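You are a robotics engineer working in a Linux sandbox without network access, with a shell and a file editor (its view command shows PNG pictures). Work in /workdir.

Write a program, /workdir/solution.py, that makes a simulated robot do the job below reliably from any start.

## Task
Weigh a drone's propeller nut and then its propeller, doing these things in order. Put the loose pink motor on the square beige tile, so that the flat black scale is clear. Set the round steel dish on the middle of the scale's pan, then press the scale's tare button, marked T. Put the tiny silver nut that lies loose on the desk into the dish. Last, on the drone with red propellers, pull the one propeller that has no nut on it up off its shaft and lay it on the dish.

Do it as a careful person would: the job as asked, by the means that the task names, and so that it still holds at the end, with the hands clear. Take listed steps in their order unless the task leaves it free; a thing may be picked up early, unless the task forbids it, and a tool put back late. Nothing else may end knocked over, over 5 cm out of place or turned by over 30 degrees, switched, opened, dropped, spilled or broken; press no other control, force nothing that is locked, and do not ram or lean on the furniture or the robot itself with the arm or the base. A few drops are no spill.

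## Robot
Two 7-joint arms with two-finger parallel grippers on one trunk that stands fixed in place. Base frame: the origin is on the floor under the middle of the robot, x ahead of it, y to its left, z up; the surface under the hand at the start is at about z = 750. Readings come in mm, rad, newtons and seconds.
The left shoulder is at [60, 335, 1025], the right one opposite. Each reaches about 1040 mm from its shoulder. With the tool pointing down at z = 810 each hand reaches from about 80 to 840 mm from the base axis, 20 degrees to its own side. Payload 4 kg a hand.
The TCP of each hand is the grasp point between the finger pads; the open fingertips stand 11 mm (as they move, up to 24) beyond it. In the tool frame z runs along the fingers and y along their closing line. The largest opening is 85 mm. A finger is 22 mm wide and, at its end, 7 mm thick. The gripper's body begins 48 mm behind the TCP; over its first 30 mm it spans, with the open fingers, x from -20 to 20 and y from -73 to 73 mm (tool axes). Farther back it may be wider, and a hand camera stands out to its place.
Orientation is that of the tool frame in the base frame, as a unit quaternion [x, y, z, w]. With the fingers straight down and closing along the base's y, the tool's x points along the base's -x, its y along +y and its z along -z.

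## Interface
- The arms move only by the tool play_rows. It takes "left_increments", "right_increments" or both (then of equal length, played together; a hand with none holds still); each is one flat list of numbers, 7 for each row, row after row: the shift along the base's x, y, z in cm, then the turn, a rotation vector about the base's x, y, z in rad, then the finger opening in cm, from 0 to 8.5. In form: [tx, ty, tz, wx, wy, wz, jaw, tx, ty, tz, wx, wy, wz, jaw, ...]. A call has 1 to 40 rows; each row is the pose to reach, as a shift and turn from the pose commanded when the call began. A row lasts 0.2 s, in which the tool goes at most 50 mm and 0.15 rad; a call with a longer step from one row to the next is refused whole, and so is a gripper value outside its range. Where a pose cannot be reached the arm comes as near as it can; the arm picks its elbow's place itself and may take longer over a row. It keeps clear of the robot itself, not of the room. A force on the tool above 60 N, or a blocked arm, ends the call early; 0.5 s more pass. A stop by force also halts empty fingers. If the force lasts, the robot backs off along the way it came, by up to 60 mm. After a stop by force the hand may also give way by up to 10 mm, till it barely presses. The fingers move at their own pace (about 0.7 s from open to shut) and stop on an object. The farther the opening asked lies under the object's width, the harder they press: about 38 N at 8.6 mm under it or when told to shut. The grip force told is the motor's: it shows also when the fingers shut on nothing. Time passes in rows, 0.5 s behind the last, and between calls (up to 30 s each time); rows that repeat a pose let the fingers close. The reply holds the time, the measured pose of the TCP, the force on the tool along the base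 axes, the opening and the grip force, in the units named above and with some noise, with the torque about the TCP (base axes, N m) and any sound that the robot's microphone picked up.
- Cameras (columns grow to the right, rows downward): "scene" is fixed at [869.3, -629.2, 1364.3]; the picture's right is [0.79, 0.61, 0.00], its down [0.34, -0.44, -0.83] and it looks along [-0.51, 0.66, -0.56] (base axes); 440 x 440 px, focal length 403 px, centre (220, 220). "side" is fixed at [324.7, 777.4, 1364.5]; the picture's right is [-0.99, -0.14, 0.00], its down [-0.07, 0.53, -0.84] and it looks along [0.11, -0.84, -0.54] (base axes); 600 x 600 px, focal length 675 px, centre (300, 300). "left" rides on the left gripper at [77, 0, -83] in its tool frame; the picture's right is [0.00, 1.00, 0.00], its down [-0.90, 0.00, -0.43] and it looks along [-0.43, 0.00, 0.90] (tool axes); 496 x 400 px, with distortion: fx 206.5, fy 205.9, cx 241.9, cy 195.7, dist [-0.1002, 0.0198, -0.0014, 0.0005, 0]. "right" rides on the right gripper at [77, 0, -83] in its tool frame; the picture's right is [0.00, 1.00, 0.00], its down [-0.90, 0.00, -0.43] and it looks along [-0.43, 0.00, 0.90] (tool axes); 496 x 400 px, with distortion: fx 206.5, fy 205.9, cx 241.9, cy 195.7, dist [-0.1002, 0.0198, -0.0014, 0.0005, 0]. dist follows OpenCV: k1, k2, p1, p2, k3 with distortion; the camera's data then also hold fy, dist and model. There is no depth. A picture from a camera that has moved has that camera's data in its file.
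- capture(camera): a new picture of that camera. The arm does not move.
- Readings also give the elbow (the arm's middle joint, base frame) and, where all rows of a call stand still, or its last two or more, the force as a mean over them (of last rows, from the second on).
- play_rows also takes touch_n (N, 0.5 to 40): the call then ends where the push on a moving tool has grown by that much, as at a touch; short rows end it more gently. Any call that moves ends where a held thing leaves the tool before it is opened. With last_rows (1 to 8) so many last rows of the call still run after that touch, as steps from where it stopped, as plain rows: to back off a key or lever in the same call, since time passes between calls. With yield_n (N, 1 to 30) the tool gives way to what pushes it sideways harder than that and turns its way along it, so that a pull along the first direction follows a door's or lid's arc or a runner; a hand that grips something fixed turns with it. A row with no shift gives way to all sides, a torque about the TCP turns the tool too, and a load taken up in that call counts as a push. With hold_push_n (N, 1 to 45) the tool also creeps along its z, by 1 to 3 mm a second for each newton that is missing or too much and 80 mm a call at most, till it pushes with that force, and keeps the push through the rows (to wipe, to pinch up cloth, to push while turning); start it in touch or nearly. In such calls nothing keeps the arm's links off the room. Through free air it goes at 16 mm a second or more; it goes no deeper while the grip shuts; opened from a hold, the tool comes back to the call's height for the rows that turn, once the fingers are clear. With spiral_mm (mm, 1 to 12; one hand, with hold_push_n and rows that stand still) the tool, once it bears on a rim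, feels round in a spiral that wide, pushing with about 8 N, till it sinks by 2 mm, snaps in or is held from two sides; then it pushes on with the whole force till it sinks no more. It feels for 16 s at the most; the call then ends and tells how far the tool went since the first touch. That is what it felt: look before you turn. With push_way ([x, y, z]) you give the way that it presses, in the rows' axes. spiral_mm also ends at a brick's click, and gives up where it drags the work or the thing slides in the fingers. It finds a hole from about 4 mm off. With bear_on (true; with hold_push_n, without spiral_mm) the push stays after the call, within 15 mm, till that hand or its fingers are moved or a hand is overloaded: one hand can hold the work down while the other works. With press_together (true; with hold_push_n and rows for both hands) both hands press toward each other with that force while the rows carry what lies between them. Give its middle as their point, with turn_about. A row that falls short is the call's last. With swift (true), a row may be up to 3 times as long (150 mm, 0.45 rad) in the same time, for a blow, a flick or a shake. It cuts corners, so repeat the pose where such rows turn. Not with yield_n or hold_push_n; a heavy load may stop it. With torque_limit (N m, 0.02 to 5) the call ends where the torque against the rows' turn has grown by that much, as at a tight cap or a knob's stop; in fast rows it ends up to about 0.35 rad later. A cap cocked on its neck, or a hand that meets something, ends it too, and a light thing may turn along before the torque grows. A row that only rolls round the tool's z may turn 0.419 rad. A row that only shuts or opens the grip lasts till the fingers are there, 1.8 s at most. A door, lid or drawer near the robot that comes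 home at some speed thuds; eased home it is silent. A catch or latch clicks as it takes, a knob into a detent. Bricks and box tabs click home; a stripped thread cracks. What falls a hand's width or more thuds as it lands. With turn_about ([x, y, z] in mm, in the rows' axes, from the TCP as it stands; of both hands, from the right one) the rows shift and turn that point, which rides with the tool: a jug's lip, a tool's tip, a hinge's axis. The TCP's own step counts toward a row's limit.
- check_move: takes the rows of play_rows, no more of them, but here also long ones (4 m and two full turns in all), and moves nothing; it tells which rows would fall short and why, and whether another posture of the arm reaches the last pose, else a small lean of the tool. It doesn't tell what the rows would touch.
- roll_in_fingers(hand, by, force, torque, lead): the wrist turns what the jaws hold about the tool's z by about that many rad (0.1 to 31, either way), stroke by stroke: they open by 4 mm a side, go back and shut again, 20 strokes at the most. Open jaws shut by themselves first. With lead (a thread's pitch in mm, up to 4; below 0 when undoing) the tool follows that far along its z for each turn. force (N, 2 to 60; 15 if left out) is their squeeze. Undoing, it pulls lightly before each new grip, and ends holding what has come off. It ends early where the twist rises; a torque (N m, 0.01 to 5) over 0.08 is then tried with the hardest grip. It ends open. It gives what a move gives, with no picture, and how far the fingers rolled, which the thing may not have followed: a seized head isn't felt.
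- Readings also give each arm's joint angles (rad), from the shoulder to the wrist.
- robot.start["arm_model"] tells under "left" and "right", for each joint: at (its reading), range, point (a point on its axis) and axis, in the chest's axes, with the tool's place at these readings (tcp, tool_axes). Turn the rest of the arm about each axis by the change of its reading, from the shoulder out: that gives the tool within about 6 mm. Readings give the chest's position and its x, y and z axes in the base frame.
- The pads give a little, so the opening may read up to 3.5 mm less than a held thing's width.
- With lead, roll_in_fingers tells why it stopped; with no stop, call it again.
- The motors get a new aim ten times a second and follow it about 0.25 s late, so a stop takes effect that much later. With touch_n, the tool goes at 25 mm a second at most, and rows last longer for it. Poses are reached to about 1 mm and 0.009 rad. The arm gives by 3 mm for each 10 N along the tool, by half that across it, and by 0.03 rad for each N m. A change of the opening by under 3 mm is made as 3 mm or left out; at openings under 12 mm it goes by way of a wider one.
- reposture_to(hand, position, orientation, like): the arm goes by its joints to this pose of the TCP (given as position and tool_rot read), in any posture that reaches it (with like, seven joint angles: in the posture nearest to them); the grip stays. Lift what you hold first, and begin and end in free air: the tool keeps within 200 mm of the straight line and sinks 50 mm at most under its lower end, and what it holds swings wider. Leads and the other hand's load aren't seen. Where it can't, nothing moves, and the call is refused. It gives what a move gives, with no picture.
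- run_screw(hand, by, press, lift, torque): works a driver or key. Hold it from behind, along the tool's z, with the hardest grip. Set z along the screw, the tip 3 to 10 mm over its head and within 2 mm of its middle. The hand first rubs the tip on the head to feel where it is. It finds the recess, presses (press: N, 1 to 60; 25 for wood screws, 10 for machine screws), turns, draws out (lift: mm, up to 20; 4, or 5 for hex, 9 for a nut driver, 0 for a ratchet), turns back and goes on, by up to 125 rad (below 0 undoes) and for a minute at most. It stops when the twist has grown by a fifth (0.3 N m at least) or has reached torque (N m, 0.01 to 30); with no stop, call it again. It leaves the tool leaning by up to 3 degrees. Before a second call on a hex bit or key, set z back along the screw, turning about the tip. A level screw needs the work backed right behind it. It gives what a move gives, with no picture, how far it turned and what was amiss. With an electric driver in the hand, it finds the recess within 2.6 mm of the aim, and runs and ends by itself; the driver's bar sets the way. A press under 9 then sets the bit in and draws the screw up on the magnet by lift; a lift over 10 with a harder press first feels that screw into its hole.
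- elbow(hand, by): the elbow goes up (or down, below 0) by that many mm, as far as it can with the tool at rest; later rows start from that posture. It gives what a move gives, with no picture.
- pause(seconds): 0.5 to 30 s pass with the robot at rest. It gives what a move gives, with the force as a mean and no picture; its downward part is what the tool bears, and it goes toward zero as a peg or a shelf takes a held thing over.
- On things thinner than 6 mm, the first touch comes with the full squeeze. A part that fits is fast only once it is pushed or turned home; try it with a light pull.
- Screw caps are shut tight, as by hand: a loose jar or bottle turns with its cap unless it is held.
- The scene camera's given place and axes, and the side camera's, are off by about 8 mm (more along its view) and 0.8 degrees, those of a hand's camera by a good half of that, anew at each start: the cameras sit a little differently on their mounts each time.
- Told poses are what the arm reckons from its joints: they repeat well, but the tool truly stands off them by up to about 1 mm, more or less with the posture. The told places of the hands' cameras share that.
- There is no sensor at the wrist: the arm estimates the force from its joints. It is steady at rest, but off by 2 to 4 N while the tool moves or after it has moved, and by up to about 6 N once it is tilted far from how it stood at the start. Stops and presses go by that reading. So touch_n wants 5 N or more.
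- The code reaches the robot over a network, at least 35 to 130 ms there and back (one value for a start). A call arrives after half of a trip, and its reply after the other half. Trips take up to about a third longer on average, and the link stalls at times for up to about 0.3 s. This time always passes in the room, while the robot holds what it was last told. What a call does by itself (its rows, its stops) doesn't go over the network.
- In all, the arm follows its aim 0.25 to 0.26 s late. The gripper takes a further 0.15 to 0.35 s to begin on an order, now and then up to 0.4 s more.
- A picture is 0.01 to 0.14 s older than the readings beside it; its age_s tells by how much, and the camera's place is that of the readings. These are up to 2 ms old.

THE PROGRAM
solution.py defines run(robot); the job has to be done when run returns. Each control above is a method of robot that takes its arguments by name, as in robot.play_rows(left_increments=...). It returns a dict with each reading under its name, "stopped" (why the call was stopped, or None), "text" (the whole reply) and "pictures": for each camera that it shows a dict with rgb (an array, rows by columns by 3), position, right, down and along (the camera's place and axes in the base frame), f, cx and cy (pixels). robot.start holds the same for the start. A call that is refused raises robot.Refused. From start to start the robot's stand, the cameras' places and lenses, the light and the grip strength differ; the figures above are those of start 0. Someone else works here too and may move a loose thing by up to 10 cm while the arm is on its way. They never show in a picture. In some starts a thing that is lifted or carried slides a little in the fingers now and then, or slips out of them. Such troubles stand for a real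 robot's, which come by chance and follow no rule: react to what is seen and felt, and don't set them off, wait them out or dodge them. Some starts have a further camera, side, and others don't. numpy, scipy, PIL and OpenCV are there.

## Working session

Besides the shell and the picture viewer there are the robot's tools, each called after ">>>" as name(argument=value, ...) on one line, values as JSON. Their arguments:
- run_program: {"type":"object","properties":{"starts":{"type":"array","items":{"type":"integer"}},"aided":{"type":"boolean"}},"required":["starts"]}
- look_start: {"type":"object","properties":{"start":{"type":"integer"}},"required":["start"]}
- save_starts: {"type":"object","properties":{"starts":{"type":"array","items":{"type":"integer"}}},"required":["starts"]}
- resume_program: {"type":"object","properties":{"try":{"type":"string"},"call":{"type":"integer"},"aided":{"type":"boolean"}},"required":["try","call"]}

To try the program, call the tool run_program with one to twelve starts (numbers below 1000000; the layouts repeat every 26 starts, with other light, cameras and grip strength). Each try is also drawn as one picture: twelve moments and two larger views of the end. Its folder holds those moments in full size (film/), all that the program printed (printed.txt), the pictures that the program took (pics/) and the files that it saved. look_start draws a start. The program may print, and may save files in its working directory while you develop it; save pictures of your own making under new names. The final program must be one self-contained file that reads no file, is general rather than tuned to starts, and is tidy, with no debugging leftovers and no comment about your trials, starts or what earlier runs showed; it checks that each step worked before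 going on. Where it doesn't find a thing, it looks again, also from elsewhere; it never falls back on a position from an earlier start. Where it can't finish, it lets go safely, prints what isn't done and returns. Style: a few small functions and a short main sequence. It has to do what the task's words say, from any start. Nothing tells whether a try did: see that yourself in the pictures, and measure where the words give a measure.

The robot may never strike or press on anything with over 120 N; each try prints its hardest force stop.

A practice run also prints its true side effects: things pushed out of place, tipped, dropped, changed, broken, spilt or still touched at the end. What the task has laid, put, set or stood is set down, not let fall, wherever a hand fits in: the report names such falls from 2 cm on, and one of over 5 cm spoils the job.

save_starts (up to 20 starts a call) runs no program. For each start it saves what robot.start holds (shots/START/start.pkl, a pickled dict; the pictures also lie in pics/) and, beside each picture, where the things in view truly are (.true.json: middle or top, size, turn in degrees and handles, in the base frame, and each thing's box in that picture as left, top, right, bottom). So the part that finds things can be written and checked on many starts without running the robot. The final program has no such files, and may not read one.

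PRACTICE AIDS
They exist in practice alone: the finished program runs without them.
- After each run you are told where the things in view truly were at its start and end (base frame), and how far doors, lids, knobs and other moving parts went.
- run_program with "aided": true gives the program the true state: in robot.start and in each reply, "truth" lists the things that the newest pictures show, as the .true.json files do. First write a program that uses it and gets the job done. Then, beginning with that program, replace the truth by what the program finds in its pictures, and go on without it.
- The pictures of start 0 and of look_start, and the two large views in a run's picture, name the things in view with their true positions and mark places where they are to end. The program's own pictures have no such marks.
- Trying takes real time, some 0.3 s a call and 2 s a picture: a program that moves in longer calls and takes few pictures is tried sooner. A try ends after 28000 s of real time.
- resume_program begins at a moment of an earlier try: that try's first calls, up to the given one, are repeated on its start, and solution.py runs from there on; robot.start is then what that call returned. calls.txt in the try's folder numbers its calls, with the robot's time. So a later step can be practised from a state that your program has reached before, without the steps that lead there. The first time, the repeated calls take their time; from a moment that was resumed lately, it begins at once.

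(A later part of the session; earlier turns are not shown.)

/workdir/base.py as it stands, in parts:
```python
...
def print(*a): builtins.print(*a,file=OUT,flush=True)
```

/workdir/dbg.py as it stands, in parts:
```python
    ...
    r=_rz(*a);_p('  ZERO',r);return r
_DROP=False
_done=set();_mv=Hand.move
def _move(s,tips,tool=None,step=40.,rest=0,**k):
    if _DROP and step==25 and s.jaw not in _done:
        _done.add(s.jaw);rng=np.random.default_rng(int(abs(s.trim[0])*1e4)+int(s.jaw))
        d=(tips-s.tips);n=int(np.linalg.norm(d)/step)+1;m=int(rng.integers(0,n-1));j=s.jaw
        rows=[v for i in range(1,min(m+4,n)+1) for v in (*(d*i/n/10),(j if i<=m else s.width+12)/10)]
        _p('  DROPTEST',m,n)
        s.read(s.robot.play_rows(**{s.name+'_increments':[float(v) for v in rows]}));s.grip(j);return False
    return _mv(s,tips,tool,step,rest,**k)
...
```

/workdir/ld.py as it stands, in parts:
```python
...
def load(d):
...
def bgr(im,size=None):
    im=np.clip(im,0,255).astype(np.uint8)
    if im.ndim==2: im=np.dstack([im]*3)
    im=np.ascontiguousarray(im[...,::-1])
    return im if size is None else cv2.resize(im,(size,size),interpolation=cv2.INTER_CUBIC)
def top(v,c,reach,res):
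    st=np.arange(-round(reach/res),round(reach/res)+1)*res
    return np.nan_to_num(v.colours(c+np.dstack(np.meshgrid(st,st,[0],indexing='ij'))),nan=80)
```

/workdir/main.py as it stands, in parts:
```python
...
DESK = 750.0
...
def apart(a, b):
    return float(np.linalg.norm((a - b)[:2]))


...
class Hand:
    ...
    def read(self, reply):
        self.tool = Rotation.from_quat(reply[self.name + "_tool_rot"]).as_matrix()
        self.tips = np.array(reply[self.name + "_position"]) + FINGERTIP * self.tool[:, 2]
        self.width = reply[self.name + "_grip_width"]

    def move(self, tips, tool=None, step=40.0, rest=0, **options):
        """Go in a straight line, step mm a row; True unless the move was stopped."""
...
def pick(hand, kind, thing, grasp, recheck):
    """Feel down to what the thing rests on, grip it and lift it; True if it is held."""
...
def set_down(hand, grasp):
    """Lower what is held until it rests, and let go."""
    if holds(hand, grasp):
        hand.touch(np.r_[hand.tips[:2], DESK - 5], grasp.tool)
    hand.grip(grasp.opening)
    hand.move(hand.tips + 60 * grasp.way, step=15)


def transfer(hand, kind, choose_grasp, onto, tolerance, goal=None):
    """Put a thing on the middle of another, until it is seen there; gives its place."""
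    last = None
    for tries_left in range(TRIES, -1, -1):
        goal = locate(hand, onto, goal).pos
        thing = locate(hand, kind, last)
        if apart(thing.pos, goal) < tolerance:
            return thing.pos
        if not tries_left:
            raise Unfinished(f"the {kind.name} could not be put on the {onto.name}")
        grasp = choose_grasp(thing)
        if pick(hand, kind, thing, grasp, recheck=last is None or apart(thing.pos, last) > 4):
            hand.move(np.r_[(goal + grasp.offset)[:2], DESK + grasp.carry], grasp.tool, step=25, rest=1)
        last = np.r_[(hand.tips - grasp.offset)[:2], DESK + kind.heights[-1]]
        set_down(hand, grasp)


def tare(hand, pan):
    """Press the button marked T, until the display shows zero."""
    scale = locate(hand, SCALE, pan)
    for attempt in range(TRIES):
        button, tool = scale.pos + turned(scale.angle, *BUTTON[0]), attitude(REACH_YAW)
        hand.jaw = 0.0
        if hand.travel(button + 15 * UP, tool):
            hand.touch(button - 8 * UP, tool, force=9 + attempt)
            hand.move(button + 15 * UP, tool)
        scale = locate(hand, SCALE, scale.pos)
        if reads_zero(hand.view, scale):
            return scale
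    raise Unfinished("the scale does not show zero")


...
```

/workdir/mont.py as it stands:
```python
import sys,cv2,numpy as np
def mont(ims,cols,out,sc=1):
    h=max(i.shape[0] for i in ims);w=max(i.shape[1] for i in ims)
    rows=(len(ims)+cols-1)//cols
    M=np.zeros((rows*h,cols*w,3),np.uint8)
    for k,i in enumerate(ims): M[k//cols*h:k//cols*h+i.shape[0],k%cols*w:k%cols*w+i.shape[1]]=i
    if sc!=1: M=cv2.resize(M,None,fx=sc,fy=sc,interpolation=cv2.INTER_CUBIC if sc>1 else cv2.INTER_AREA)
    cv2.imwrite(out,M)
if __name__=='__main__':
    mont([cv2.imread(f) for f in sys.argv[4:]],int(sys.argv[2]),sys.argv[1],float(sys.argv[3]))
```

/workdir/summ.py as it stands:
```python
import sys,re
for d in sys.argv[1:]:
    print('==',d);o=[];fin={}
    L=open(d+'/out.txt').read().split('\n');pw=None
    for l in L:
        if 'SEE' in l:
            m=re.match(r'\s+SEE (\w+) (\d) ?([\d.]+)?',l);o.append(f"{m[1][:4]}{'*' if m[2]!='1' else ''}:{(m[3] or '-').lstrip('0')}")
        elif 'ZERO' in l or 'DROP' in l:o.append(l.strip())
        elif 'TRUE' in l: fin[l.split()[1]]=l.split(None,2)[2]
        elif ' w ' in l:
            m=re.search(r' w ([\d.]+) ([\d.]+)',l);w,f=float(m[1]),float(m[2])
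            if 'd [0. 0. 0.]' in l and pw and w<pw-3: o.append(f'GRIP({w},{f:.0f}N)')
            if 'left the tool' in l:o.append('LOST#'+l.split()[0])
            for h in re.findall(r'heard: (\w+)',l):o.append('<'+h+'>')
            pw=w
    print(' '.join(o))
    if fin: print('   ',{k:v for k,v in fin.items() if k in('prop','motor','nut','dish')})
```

>>> run_program(starts=[18,19,20,21,22], aided=true)

```text
start 18: the program ran to its end; ended at 59 s after 33 calls; force stops 0; side effects: spare motor3 bell is still touched; picture: runs/013_start18/film.png
truly, at the start (base frame, mm): spare 2306 motor middle [390.0, 50.0, 774.0], turned -90.0 degrees; ceramic charging tile top [750.0, -10.0, 756.0], turned -90.0 degrees; parts dish middle [380.0, 240.0, 762.0], turned -90.0 degrees; kitchen scale pan top [398.0, 50.0, 768.0], turned -90.0 degrees; kitchen scale tare button middle [294.0, -5.0, 769.0], slid to -0.0 (shut 0.0, open 2.0); propeller nut middle [410.0, -100.0, 754.0], turned -90.0 degrees; nut dish top [380.0, 240.0, 757.0], turned -90.0 degrees; red drone nose starboard motor middle [365.0, -241.0, 776.0], turned to 0.0 degrees (shut 0.0, open 360.0); propeller nut middle [497.0, -263.0, 794.0], turned -90.0 degrees; red tail starboard propeller middle [494.0, -251.0, 786.0], turned -90.0 degrees; red drone tail starboard motor middle [497.0, -263.0, 776.0], turned to -0.3 degrees (shut 0.0, open 360.0); red drone nose strap tab middle [426.0, -303.0, 796.0], turned to -0.0 degrees (shut 0.0, open 70.0); red drone power socket middle [515.0, -351.0, 807.0], turned to 8.0 degrees (shut -15.0, open 45.0); tied strap bundle middle [481.0, -203.0, 770.0], turned -88.0 degrees; second speaker middle [678.0, -150.0, 837.0], turned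 -86.0 degrees; red drone nose battery strap middle [422.0, -328.0, 790.0], slid to -0.0 (shut -3.0, open 3.0)
truly, at the end (base frame, mm): spare 2306 motor middle [394.0, 406.0, 998.0], turned -132.0 degrees; ceramic charging tile top [750.0, -10.0, 756.0], turned -90.0 degrees; parts dish middle [380.0, 240.0, 762.0], turned -90.0 degrees; kitchen scale pan top [398.0, 50.0, 768.0], turned -90.0 degrees; kitchen scale tare button middle [294.0, -5.0, 769.0], slid to -0.0 (shut 0.0, open 2.0); propeller nut middle [410.0, -100.0, 754.0], turned -90.0 degrees; nut dish top [380.0, 240.0, 757.0], turned -90.0 degrees; red drone nose starboard motor middle [365.0, -241.0, 776.0], turned to 0.0 degrees (shut 0.0, open 360.0); spare 2306 motor bell middle [403.0, 396.0, 1006.0], turned to -0.0 degrees (shut 0.0, open 360.0); red drone tail strap tab middle [457.0, -385.0, 797.0], turned to -0.0 degrees (shut 0.0, open 70.0); propeller nut middle [336.0, -419.0, 793.0], turned -89.0 degrees; propeller nut middle [373.0, -474.0, 795.0], turned -90.0 degrees; red drone tail battery strap middle [461.0, -360.0, 792.0], slid to -0.0 (shut -3.0, open 3.0); propeller nut middle [468.0, -441.0, 793.0], turned -90.0 degrees; red drone nose battery strap middle [422.0, -328.0, 790.0], slid to -0.0 (shut -3.0, open 3.0); red nose port propeller middle [340.0, -431.0, 786.0], turned -89.0 degrees
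truly, parts that move: kitchen scale tare button slides from 0 (shut) to 2 (open) mm: -0 at the start, -0 to -0 on the way, -0 at the end; red drone nose starboard motor turns from 0 (shut) to 360 (open) degrees: 0 at the start, 0 to 0 on the way, 0 at the end; red drone tail starboard motor turns from 0 (shut) to 360 (open) degrees: -0.3 at the start, -0.3 to -0.3 on the way, -0.3 at the end; red drone nose strap tab turns from 0 (shut) to 70 (open) degrees: -0 at the start, -0 to -0 on the way, -0 at the end; red drone power socket turns from -15 (shut) to 45 (open) degrees: 8 at the start, 8 to 8 on the way, 8 at the end; red drone nose battery strap slides from -3 (shut) to 3 (open) mm: -0 at the start, -0 to -0 on the way, -0 at the end; red drone tail strap tab turns from 0 (shut) to 70 (open) degrees: -0 at the start, -0 to -0 on the way, -0 at the end; red drone tail battery strap slides from -3 (shut) to 3 (open) mm: -0 at the start, -0 to -0 on the way, -0 at the end
Not done: motor on the tile, dish on the scale, tare, nut in the dish, propeller on the dish (increments must hold 7 numbers for each row).

start 19: the program ran to its end; ended at 62 s after 33 calls; force stops 0; side effects: spare motor3 bell is still touched; picture: runs/013_start19/film.png
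truly, at the start (base frame, mm): spare 2306 motor middle [440.0, 50.0, 774.0], turned -90.0 degrees; ceramic charging tile top [800.0, -10.0, 756.0], turned -90.0 degrees; parts dish middle [430.0, 240.0, 762.0], turned -90.0 degrees; kitchen scale pan top [448.0, 50.0, 768.0], turned -90.0 degrees; kitchen scale tare button middle [344.0, -5.0, 769.0], slid to -0.0 (shut 0.0, open 2.0); propeller nut middle [460.0, -100.0, 754.0], turned -90.0 degrees; nut dish top [430.0, 240.0, 757.0], turned -90.0 degrees; red drone nose starboard motor middle [415.0, -241.0, 776.0], turned to 0.0 degrees (shut 0.0, open 360.0); red drone nose strap tab middle [477.0, -303.0, 796.0], turned to -0.0 degrees (shut 0.0, open 70.0); battery checker middle [615.0, 250.0, 766.0], turned 0.0 degrees; yellow battery middle [595.0, 150.0, 768.0], turned -90.0 degrees; propeller nut middle [547.0, -263.0, 794.0], turned -90.0 degrees; red drone nose battery strap middle [472.0, -328.0, 790.0], slid to -0.0 (shut -3.0, open 3.0); red nose starboard propeller middle [408.0, -250.0, 786.0], turned -90.0 degrees; red tail starboard propeller middle [544.0, -251.0, 786.0], turned -90.0 degrees; red drone power socket middle [565.0, -351.0, 807.0], turned to 8.0 degrees (shut -15.0, open 45.0)
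truly, at the end (base frame, mm): spare 2306 motor middle [395.0, 407.0, 997.0], turned -138.0 degrees; ceramic charging tile top [800.0, -10.0, 756.0], turned -90.0 degrees; parts dish middle [430.0, 240.0, 762.0], turned -90.0 degrees; kitchen scale pan top [448.0, 50.0, 768.0], turned -90.0 degrees; kitchen scale tare button middle [344.0, -5.0, 769.0], slid to -0.0 (shut 0.0, open 2.0); propeller nut middle [460.0, -100.0, 754.0], turned -90.0 degrees; nut dish top [430.0, 240.0, 757.0], turned -90.0 degrees; red drone nose starboard motor middle [415.0, -241.0, 776.0], turned to 0.0 degrees (shut 0.0, open 360.0); spare 2306 motor bell middle [403.0, 397.0, 1006.0], turned to -0.5 degrees (shut 0.0, open 360.0); propeller nut middle [386.0, -419.0, 793.0], turned -89.0 degrees; red nose port propeller middle [390.0, -431.0, 786.0], turned -89.0 degrees; propeller nut middle [423.0, -474.0, 795.0], turned -90.0 degrees; amber nose starboard propeller middle [427.0, -462.0, 788.0], turned -90.0 degrees; red drone nose port motor middle [386.0, -419.0, 775.0], turned to 0.3 degrees (shut 0.0, open 360.0); red drone tail strap tab middle [507.0, -385.0, 797.0], turned to -0.0 degrees (shut 0.0, open 70.0); red drone nose battery strap middle [472.0, -328.0, 790.0], slid to -0.0 (shut -3.0, open 3.0)
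truly, parts that move: kitchen scale tare button slides from 0 (shut) to 2 (open) mm: -0 at the start, -0 to -0 on the way, -0 at the end; red drone nose starboard motor turns from 0 (shut) to 360 (open) degrees: 0 at the start, 0 to 0 on the way, 0 at the end; red drone nose strap tab turns from 0 (shut) to 70 (open) degrees: -0 at the start, -0 to -0 on the way, -0 at the end; red drone nose battery strap slides from -3 (shut) to 3 (open) mm: -0 at the start, -0 to -0 on the way, -0 at the end; red drone power socket turns from -15 (shut) to 45 (open) degrees: 8 at the start, 8 to 8 on the way, 8 at the end; radio pitch stick turns from -25 (shut) to 25 (open) degrees: -0 at the start, -0 to -0 on the way, -0 at the end; red drone nose port motor turns from 0 (shut) to 360 (open) degrees: 0.3 at the start, 0.3 to 0.3 on the way, 0.3 at the end; spare 2306 motor bell turns from 0 (shut) to 360 (open) degrees: 0 at the start, -0.5 to 0 on the way, -0.5 at the end
Not done: motor on the tile, dish on the scale, tare, nut in the dish, propeller on the dish (increments must hold 7 numbers for each row).

start 20: the program ran to its end; ended at 59 s after 33 calls; force stops 0; side effects: spare motor3 bell is still touched; picture: runs/013_start20/film.png
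truly, at the start (base frame, mm): spare 2306 motor middle [390.0, 100.0, 774.0], turned -90.0 degrees; ceramic charging tile top [750.0, 40.0, 756.0], turned -90.0 degrees; parts dish middle [380.0, 290.0, 762.0], turned -90.0 degrees; kitchen scale pan top [398.0, 100.0, 768.0], turned -90.0 degrees; kitchen scale tare button middle [294.0, 45.0, 769.0], slid to -0.0 (shut 0.0, open 2.0); propeller nut middle [410.0, -50.0, 754.0], turned -90.0 degrees; nut dish top [380.0, 290.0, 757.0], turned -90.0 degrees; red drone nose starboard motor middle [365.0, -191.0, 776.0], turned to 0.0 degrees (shut 0.0, open 360.0); propeller nut middle [497.0, -213.0, 794.0], turned -90.0 degrees; yellow battery middle [545.0, 200.0, 768.0], turned -90.0 degrees; red tail starboard propeller middle [494.0, -201.0, 786.0], turned -90.0 degrees; red drone power socket middle [515.0, -301.0, 807.0], turned to 8.0 degrees (shut -15.0, open 45.0); red drone tail starboard motor middle [497.0, -213.0, 776.0], turned to -0.3 degrees (shut 0.0, open 360.0); battery checker middle [565.0, 300.0, 766.0], turned 0.0 degrees; red drone nose strap tab middle [427.0, -253.0, 796.0], turned to -0.0 degrees (shut 0.0, open 70.0); tied strap bundle middle [481.0, -153.0, 770.0], turned -88.0 degrees
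truly, at the end (base frame, mm): spare 2306 motor middle [393.0, 407.0, 998.0], turned -132.0 degrees; ceramic charging tile top [750.0, 40.0, 756.0], turned -90.0 degrees; parts dish middle [380.0, 290.0, 762.0], turned -90.0 degrees; kitchen scale pan top [398.0, 100.0, 768.0], turned -90.0 degrees; kitchen scale tare button middle [294.0, 45.0, 769.0], slid to -0.0 (shut 0.0, open 2.0); propeller nut middle [410.0, -50.0, 754.0], turned -90.0 degrees; nut dish top [380.0, 290.0, 757.0], turned -90.0 degrees; red drone nose starboard motor middle [365.0, -191.0, 776.0], turned to 0.0 degrees (shut 0.0, open 360.0); spare 2306 motor bell middle [402.0, 397.0, 1006.0], turned to -0.0 degrees (shut 0.0, open 360.0); propeller nut middle [373.0, -424.0, 795.0], turned -90.0 degrees; amber nose starboard propeller middle [377.0, -412.0, 788.0], turned -90.0 degrees; propeller nut middle [468.0, -391.0, 793.0], turned -90.0 degrees; propeller nut middle [336.0, -369.0, 793.0], turned -89.0 degrees; amber drone nose strap tab middle [434.0, -507.0, 810.0], turned to -0.0 degrees (shut 0.0, open 70.0); red drone tail strap tab middle [457.0, -335.0, 797.0], turned to -0.0 degrees (shut 0.0, open 70.0); red tail port propeller middle [464.0, -379.0, 786.0], turned -90.0 degrees
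truly, parts that move: kitchen scale tare button slides from 0 (shut) to 2 (open) mm: -0 at the start, -0 to -0 on the way, -0 at the end; red drone nose starboard motor turns from 0 (shut) to 360 (open) degrees: 0 at the start, 0 to 0 on the way, 0 at the end; red drone power socket turns from -15 (shut) to 45 (open) degrees: 8 at the start, 8 to 8 on the way, 8 at the end; red drone tail starboard motor turns from 0 (shut) to 360 (open) degrees: -0.3 at the start, -0.3 to -0.3 on the way, -0.3 at the end; red drone nose strap tab turns from 0 (shut) to 70 (open) degrees: -0 at the start, -0 to -0 on the way, -0 at the end; amber drone nose strap tab turns from 0 (shut) to 70 (open) degrees: -0 at the start, -0 to -0 on the way, -0 at the end; red drone tail strap tab turns from 0 (shut) to 70 (open) degrees: -0 at the start, -0 to -0 on the way, -0 at the end; spare 2306 motor bell turns from 0 (shut) to 360 (open) degrees: 0 at the start, 0 to 0 on the way, -0 at the end
Not done: motor on the tile, dish on the scale, tare, nut in the dish, propeller on the dish (increments must hold 7 numbers for each row).

start 21: the program ran to its end; ended at 61 s after 33 calls; force stops 0; side effects: spare motor3 bell is still touched; picture: runs/013_start21/film.png
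truly, at the start (base frame, mm): spare 2306 motor middle [440.0, 50.0, 774.0], turned -90.0 degrees; ceramic charging tile top [800.0, -10.0, 756.0], turned -90.0 degrees; parts dish middle [430.0, 240.0, 762.0], turned -90.0 degrees; kitchen scale pan top [448.0, 50.0, 768.0], turned -90.0 degrees; kitchen scale tare button middle [344.0, -5.0, 769.0], slid to -0.0 (shut 0.0, open 2.0); propeller nut middle [460.0, -100.0, 754.0], turned -90.0 degrees; nut dish top [430.0, 240.0, 757.0], turned -90.0 degrees; red drone nose starboard motor middle [415.0, -241.0, 776.0], turned to 0.0 degrees (shut 0.0, open 360.0); propeller nut middle [547.0, -263.0, 794.0], turned -90.0 degrees; red drone nose strap tab middle [476.0, -303.0, 796.0], turned to -0.0 degrees (shut 0.0, open 70.0); red tail starboard propeller middle [544.0, -251.0, 786.0], turned -90.0 degrees; red nose starboard propeller middle [408.0, -250.0, 786.0], turned -90.0 degrees; red drone tail starboard motor middle [547.0, -263.0, 776.0], turned to -0.3 degrees (shut 0.0, open 360.0); tied strap bundle middle [531.0, -203.0, 770.0], turned -88.0 degrees; red drone nose battery strap middle [472.0, -328.0, 790.0], slid to -0.0 (shut -3.0, open 3.0); red drone power socket middle [565.0, -351.0, 807.0], turned to 8.0 degrees (shut -15.0, open 45.0)
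truly, at the end (base frame, mm): spare 2306 motor middle [392.0, 408.0, 998.0], turned -133.0 degrees; ceramic charging tile top [800.0, -10.0, 756.0], turned -90.0 degrees; parts dish middle [430.0, 240.0, 762.0], turned -90.0 degrees; kitchen scale pan top [448.0, 50.0, 768.0], turned -90.0 degrees; kitchen scale tare button middle [344.0, -5.0, 769.0], slid to -0.0 (shut 0.0, open 2.0); propeller nut middle [460.0, -100.0, 754.0], turned -90.0 degrees; nut dish top [430.0, 240.0, 757.0], turned -90.0 degrees; red drone nose starboard motor middle [415.0, -241.0, 776.0], turned to 0.0 degrees (shut 0.0, open 360.0); spare 2306 motor bell middle [401.0, 398.0, 1006.0], turned to -0.1 degrees (shut 0.0, open 360.0); propeller nut middle [386.0, -419.0, 793.0], turned -89.0 degrees; red nose port propeller middle [390.0, -431.0, 786.0], turned -89.0 degrees; propeller nut middle [423.0, -474.0, 795.0], turned -90.0 degrees; amber nose starboard propeller middle [427.0, -462.0, 788.0], turned -90.0 degrees; red drone nose port motor middle [386.0, -419.0, 775.0], turned to 0.3 degrees (shut 0.0, open 360.0); red drone tail strap tab middle [507.0, -385.0, 797.0], turned to -0.0 degrees (shut 0.0, open 70.0); red drone nose battery strap middle [472.0, -328.0, 790.0], slid to -0.0 (shut -3.0, open 3.0)
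truly, parts that move: kitchen scale tare button slides from 0 (shut) to 2 (open) mm: -0 at the start, -0 to -0 on the way, -0 at the end; red drone nose starboard motor turns from 0 (shut) to 360 (open) degrees: 0 at the start, 0 to 0 on the way, 0 at the end; red drone nose strap tab turns from 0 (shut) to 70 (open) degrees: -0 at the start, -0 to -0 on the way, -0 at the end; red drone tail starboard motor turns from 0 (shut) to 360 (open) degrees: -0.3 at the start, -0.3 to -0.3 on the way, -0.3 at the end; red drone nose battery strap slides from -3 (shut) to 3 (open) mm: -0 at the start, -0 to -0 on the way, -0 at the end; red drone power socket turns from -15 (shut) to 45 (open) degrees: 8 at the start, 8 to 8 on the way, 8 at the end; spare 2306 motor bell turns from 0 (shut) to 360 (open) degrees: 0 at the start, -0.1 to 0 on the way, -0.1 at the end; red drone nose port motor turns from 0 (shut) to 360 (open) degrees: 0.3 at the start, 0.3 to 0.3 on the way, 0.3 at the end
Not done: motor on the tile, dish on the scale, tare, nut in the dish, propeller on the dish (increments must hold 7 numbers for each row).

start 22: the program ran to its end; ended at 63 s after 33 calls; force stops 0; side effects: spare motor3 bell is still touched; picture: runs/013_start22/film.png
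truly, at the start (base frame, mm): spare 2306 motor middle [390.0, 100.0, 774.0], turned -90.0 degrees; ceramic charging tile top [750.0, 40.0, 756.0], turned -90.0 degrees; parts dish middle [380.0, 290.0, 762.0], turned -90.0 degrees; kitchen scale pan top [398.0, 100.0, 768.0], turned -90.0 degrees; kitchen scale tare button middle [294.0, 45.0, 769.0], slid to -0.0 (shut 0.0, open 2.0); propeller nut middle [410.0, -50.0, 754.0], turned -90.0 degrees; nut dish top [380.0, 290.0, 757.0], turned -90.0 degrees; red drone nose starboard motor middle [365.0, -191.0, 776.0], turned to 0.0 degrees (shut 0.0, open 360.0); radio pitch stick middle [626.0, 414.0, 814.0], turned to -0.0 degrees (shut -25.0, open 25.0); battery checker middle [565.0, 300.0, 766.0], turned 0.0 degrees; yellow battery middle [545.0, 200.0, 768.0], turned -90.0 degrees; propeller nut middle [497.0, -213.0, 794.0], turned -90.0 degrees; radio roll gimbal middle [626.0, 414.0, 788.0], turned to 0.0 degrees (shut -25.0, open 25.0); red drone nose strap tab middle [427.0, -253.0, 796.0], turned to -0.0 degrees (shut 0.0, open 70.0); red nose starboard propeller middle [358.0, -200.0, 786.0], turned -90.0 degrees; red tail starboard propeller middle [494.0, -201.0, 786.0], turned -90.0 degrees
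truly, at the end (base frame, mm): spare 2306 motor middle [392.0, 406.0, 997.0], turned -132.0 degrees; ceramic charging tile top [750.0, 40.0, 756.0], turned -90.0 degrees; parts dish middle [380.0, 290.0, 762.0], turned -90.0 degrees; kitchen scale pan top [398.0, 100.0, 768.0], turned -90.0 degrees; kitchen scale tare button middle [294.0, 45.0, 769.0], slid to -0.0 (shut 0.0, open 2.0); propeller nut middle [410.0, -50.0, 754.0], turned -90.0 degrees; nut dish top [380.0, 290.0, 757.0], turned -90.0 degrees; red drone nose starboard motor middle [365.0, -191.0, 776.0], turned to 0.0 degrees (shut 0.0, open 360.0); spare 2306 motor bell middle [401.0, 396.0, 1004.0], turned to -0.0 degrees (shut 0.0, open 360.0); propeller nut middle [373.0, -424.0, 795.0], turned -90.0 degrees; amber nose starboard propeller middle [377.0, -412.0, 788.0], turned -90.0 degrees; propeller nut middle [468.0, -391.0, 793.0], turned -90.0 degrees; propeller nut middle [336.0, -369.0, 793.0], turned -89.0 degrees; amber drone nose strap tab middle [434.0, -507.0, 810.0], turned to -0.0 degrees (shut 0.0, open 70.0); red drone tail strap tab middle [457.0, -335.0, 797.0], turned to -0.0 degrees (shut 0.0, open 70.0); red tail port propeller middle [464.0, -379.0, 786.0], turned -90.0 degrees
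truly, parts that move: kitchen scale tare button slides from 0 (shut) to 2 (open) mm: -0 at the start, -0 to -0 on the way, -0 at the end; red drone nose starboard motor turns from 0 (shut) to 360 (open) degrees: 0 at the start, 0 to 0 on the way, 0 at the end; radio pitch stick turns from -25 (shut) to 25 (open) degrees: -0 at the start, -0 to -0 on the way, -0 at the end; radio roll gimbal turns from -25 (shut) to 25 (open) degrees: 0 at the start, 0 to 0 on the way, 0 at the end; red drone nose strap tab turns from 0 (shut) to 70 (open) degrees: -0 at the start, -0 to -0 on the way, -0 at the end; amber drone nose strap tab turns from 0 (shut) to 70 (open) degrees: -0 at the start, -0 to -0 on the way, -0 at the end; red drone tail strap tab turns from 0 (shut) to 70 (open) degrees: -0 at the start, -0 to -0 on the way, -0 at the end; spare 2306 motor bell turns from 0 (shut) to 360 (open) degrees: 0 at the start, 0 to 0 on the way, -0 at the end
Not done: motor on the tile, dish on the scale, tare, nut in the dish, propeller on the dish (increments must hold 7 numbers for each row).
```

```bash
cd /workdir && python3 summ.py runs/013*
```

```text
== runs/013_start18
tile*:.84 tile:.89 moto*:1.04 moto:1.08 moto:.95 GRIP(28.8,23N) DROPTEST 2 15
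    {'motor': '[394.0, 406.0, 998.0] -132.0 28', 'dish': '[380.0, 240.0, 762.0] -90.0 0', 'nut': '[410.0, -100.0, 754.0] -90.0 0'}
== runs/013_start19
tile*:.68 tile:.90 moto*:.46 moto:.87 moto:1.00 GRIP(28.8,23N) DROPTEST 12 15
    {'motor': '[395.0, 407.0, 997.0] -138.0 25', 'dish': '[430.0, 240.0, 762.0] -90.0 0', 'nut': '[460.0, -100.0, 754.0] -90.0 0', 'prop': '[408.0, -250.0, 786.0] -90.0 0'}
== runs/013_start20
tile*:.88 tile:.85 moto*:1.04 moto:1.02 moto:.91 GRIP(28.8,35N) DROPTEST 0 15
    {'motor': '[393.0, 407.0, 998.0] -132.0 28', 'dish': '[380.0, 290.0, 762.0] -90.0 0', 'nut': '[410.0, -50.0, 754.0] -90.0 0'}
== runs/013_start21
tile*:.88 tile:.87 moto*:.94 moto:1.07 moto:.93 GRIP(28.8,42N) DROPTEST 4 15
    {'motor': '[392.0, 408.0, 998.0] -133.0 28', 'dish': '[430.0, 240.0, 762.0] -90.0 0', 'nut': '[460.0, -100.0, 754.0] -90.0 0', 'prop': '[408.0, -250.0, 786.0] -90.0 0'}
== runs/013_start22
tile*:.88 tile:.88 moto*:1.04 moto:1.02 moto:.93 GRIP(28.8,33N) DROPTEST 12 15
    {'motor': '[392.0, 406.0, 997.0] -132.0 28', 'dish': '[380.0, 290.0, 762.0] -90.0 0', 'nut': '[410.0, -50.0, 754.0] -90.0 0', 'prop': '[358.0, -200.0, 786.0] -90.0 0'}
```

```bash
cd /workdir && python3 - <<'E'
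s=open('main.py').read()
a=s.index("        if pick(hand, kind");b=s.index("def tare")
s=s[:a]+'''        try:
            if pick(hand, kind, thing, grasp, recheck=last is None or apart(thing.pos, last) > 4):
                above = np.r_[(goal + grasp.offset)[:2], DESK + grasp.carry]
                hand.move(above, grasp.tool, step=25, rest=1)
            last = np.r_[(hand.tips - grasp.offset)[:2], DESK + kind.heights[-1]]
        finally:
            set_down(hand, grasp)


'''+s[b:]
open('main.py','w').write(s)
E
sed -i 's|(\*(d\*i/n/10),(j|(*(d*i/n/10),0,0,0,(j|' dbg.py; cat main.py dbg.py | sed 's/^_DROP=False/_DROP=True/' > solution.py; grep SEE runs/013_start19/out.txt; cat > t5.py <<'E'
from ld import *
V=load('runs/013_start19');print(pickle.load(open('runs/013_start19/log.pkl','rb'))[-1]['trim'])
mont([bgr(v.rgb) for v in V[:6]]+[bgr(top(v,np.array([448,50,789]),30,.25),400) for v in V[:6]],6,'v/a.png',.6)
E
python3 t5.py
```

```text
  SEE tile 6 0.68 [798. -14. 756.] 0 | 0.34 [646. 156. 756.] 0 | 0.28 [590. 272. 756.] 0 | 0.22 [732. 156. 756.] 0
  SEE tile 1 0.90 [798. -11. 756.] 0
  SEE motor 6 0.46 [447.  53. 789.] 0 | 0.34 [262. 120. 777.] 0 | 0.49 [ 413. -235.  771.] 0 | 0.27 [290. 162. 789.] 0
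  SEE motor 1 0.87 [447.  49. 789.] 0
  SEE motor 1 1.00 [447.   50.5 789. ] 0
[5.3 3.8 7.4 0.2 0.2 0. ]
```

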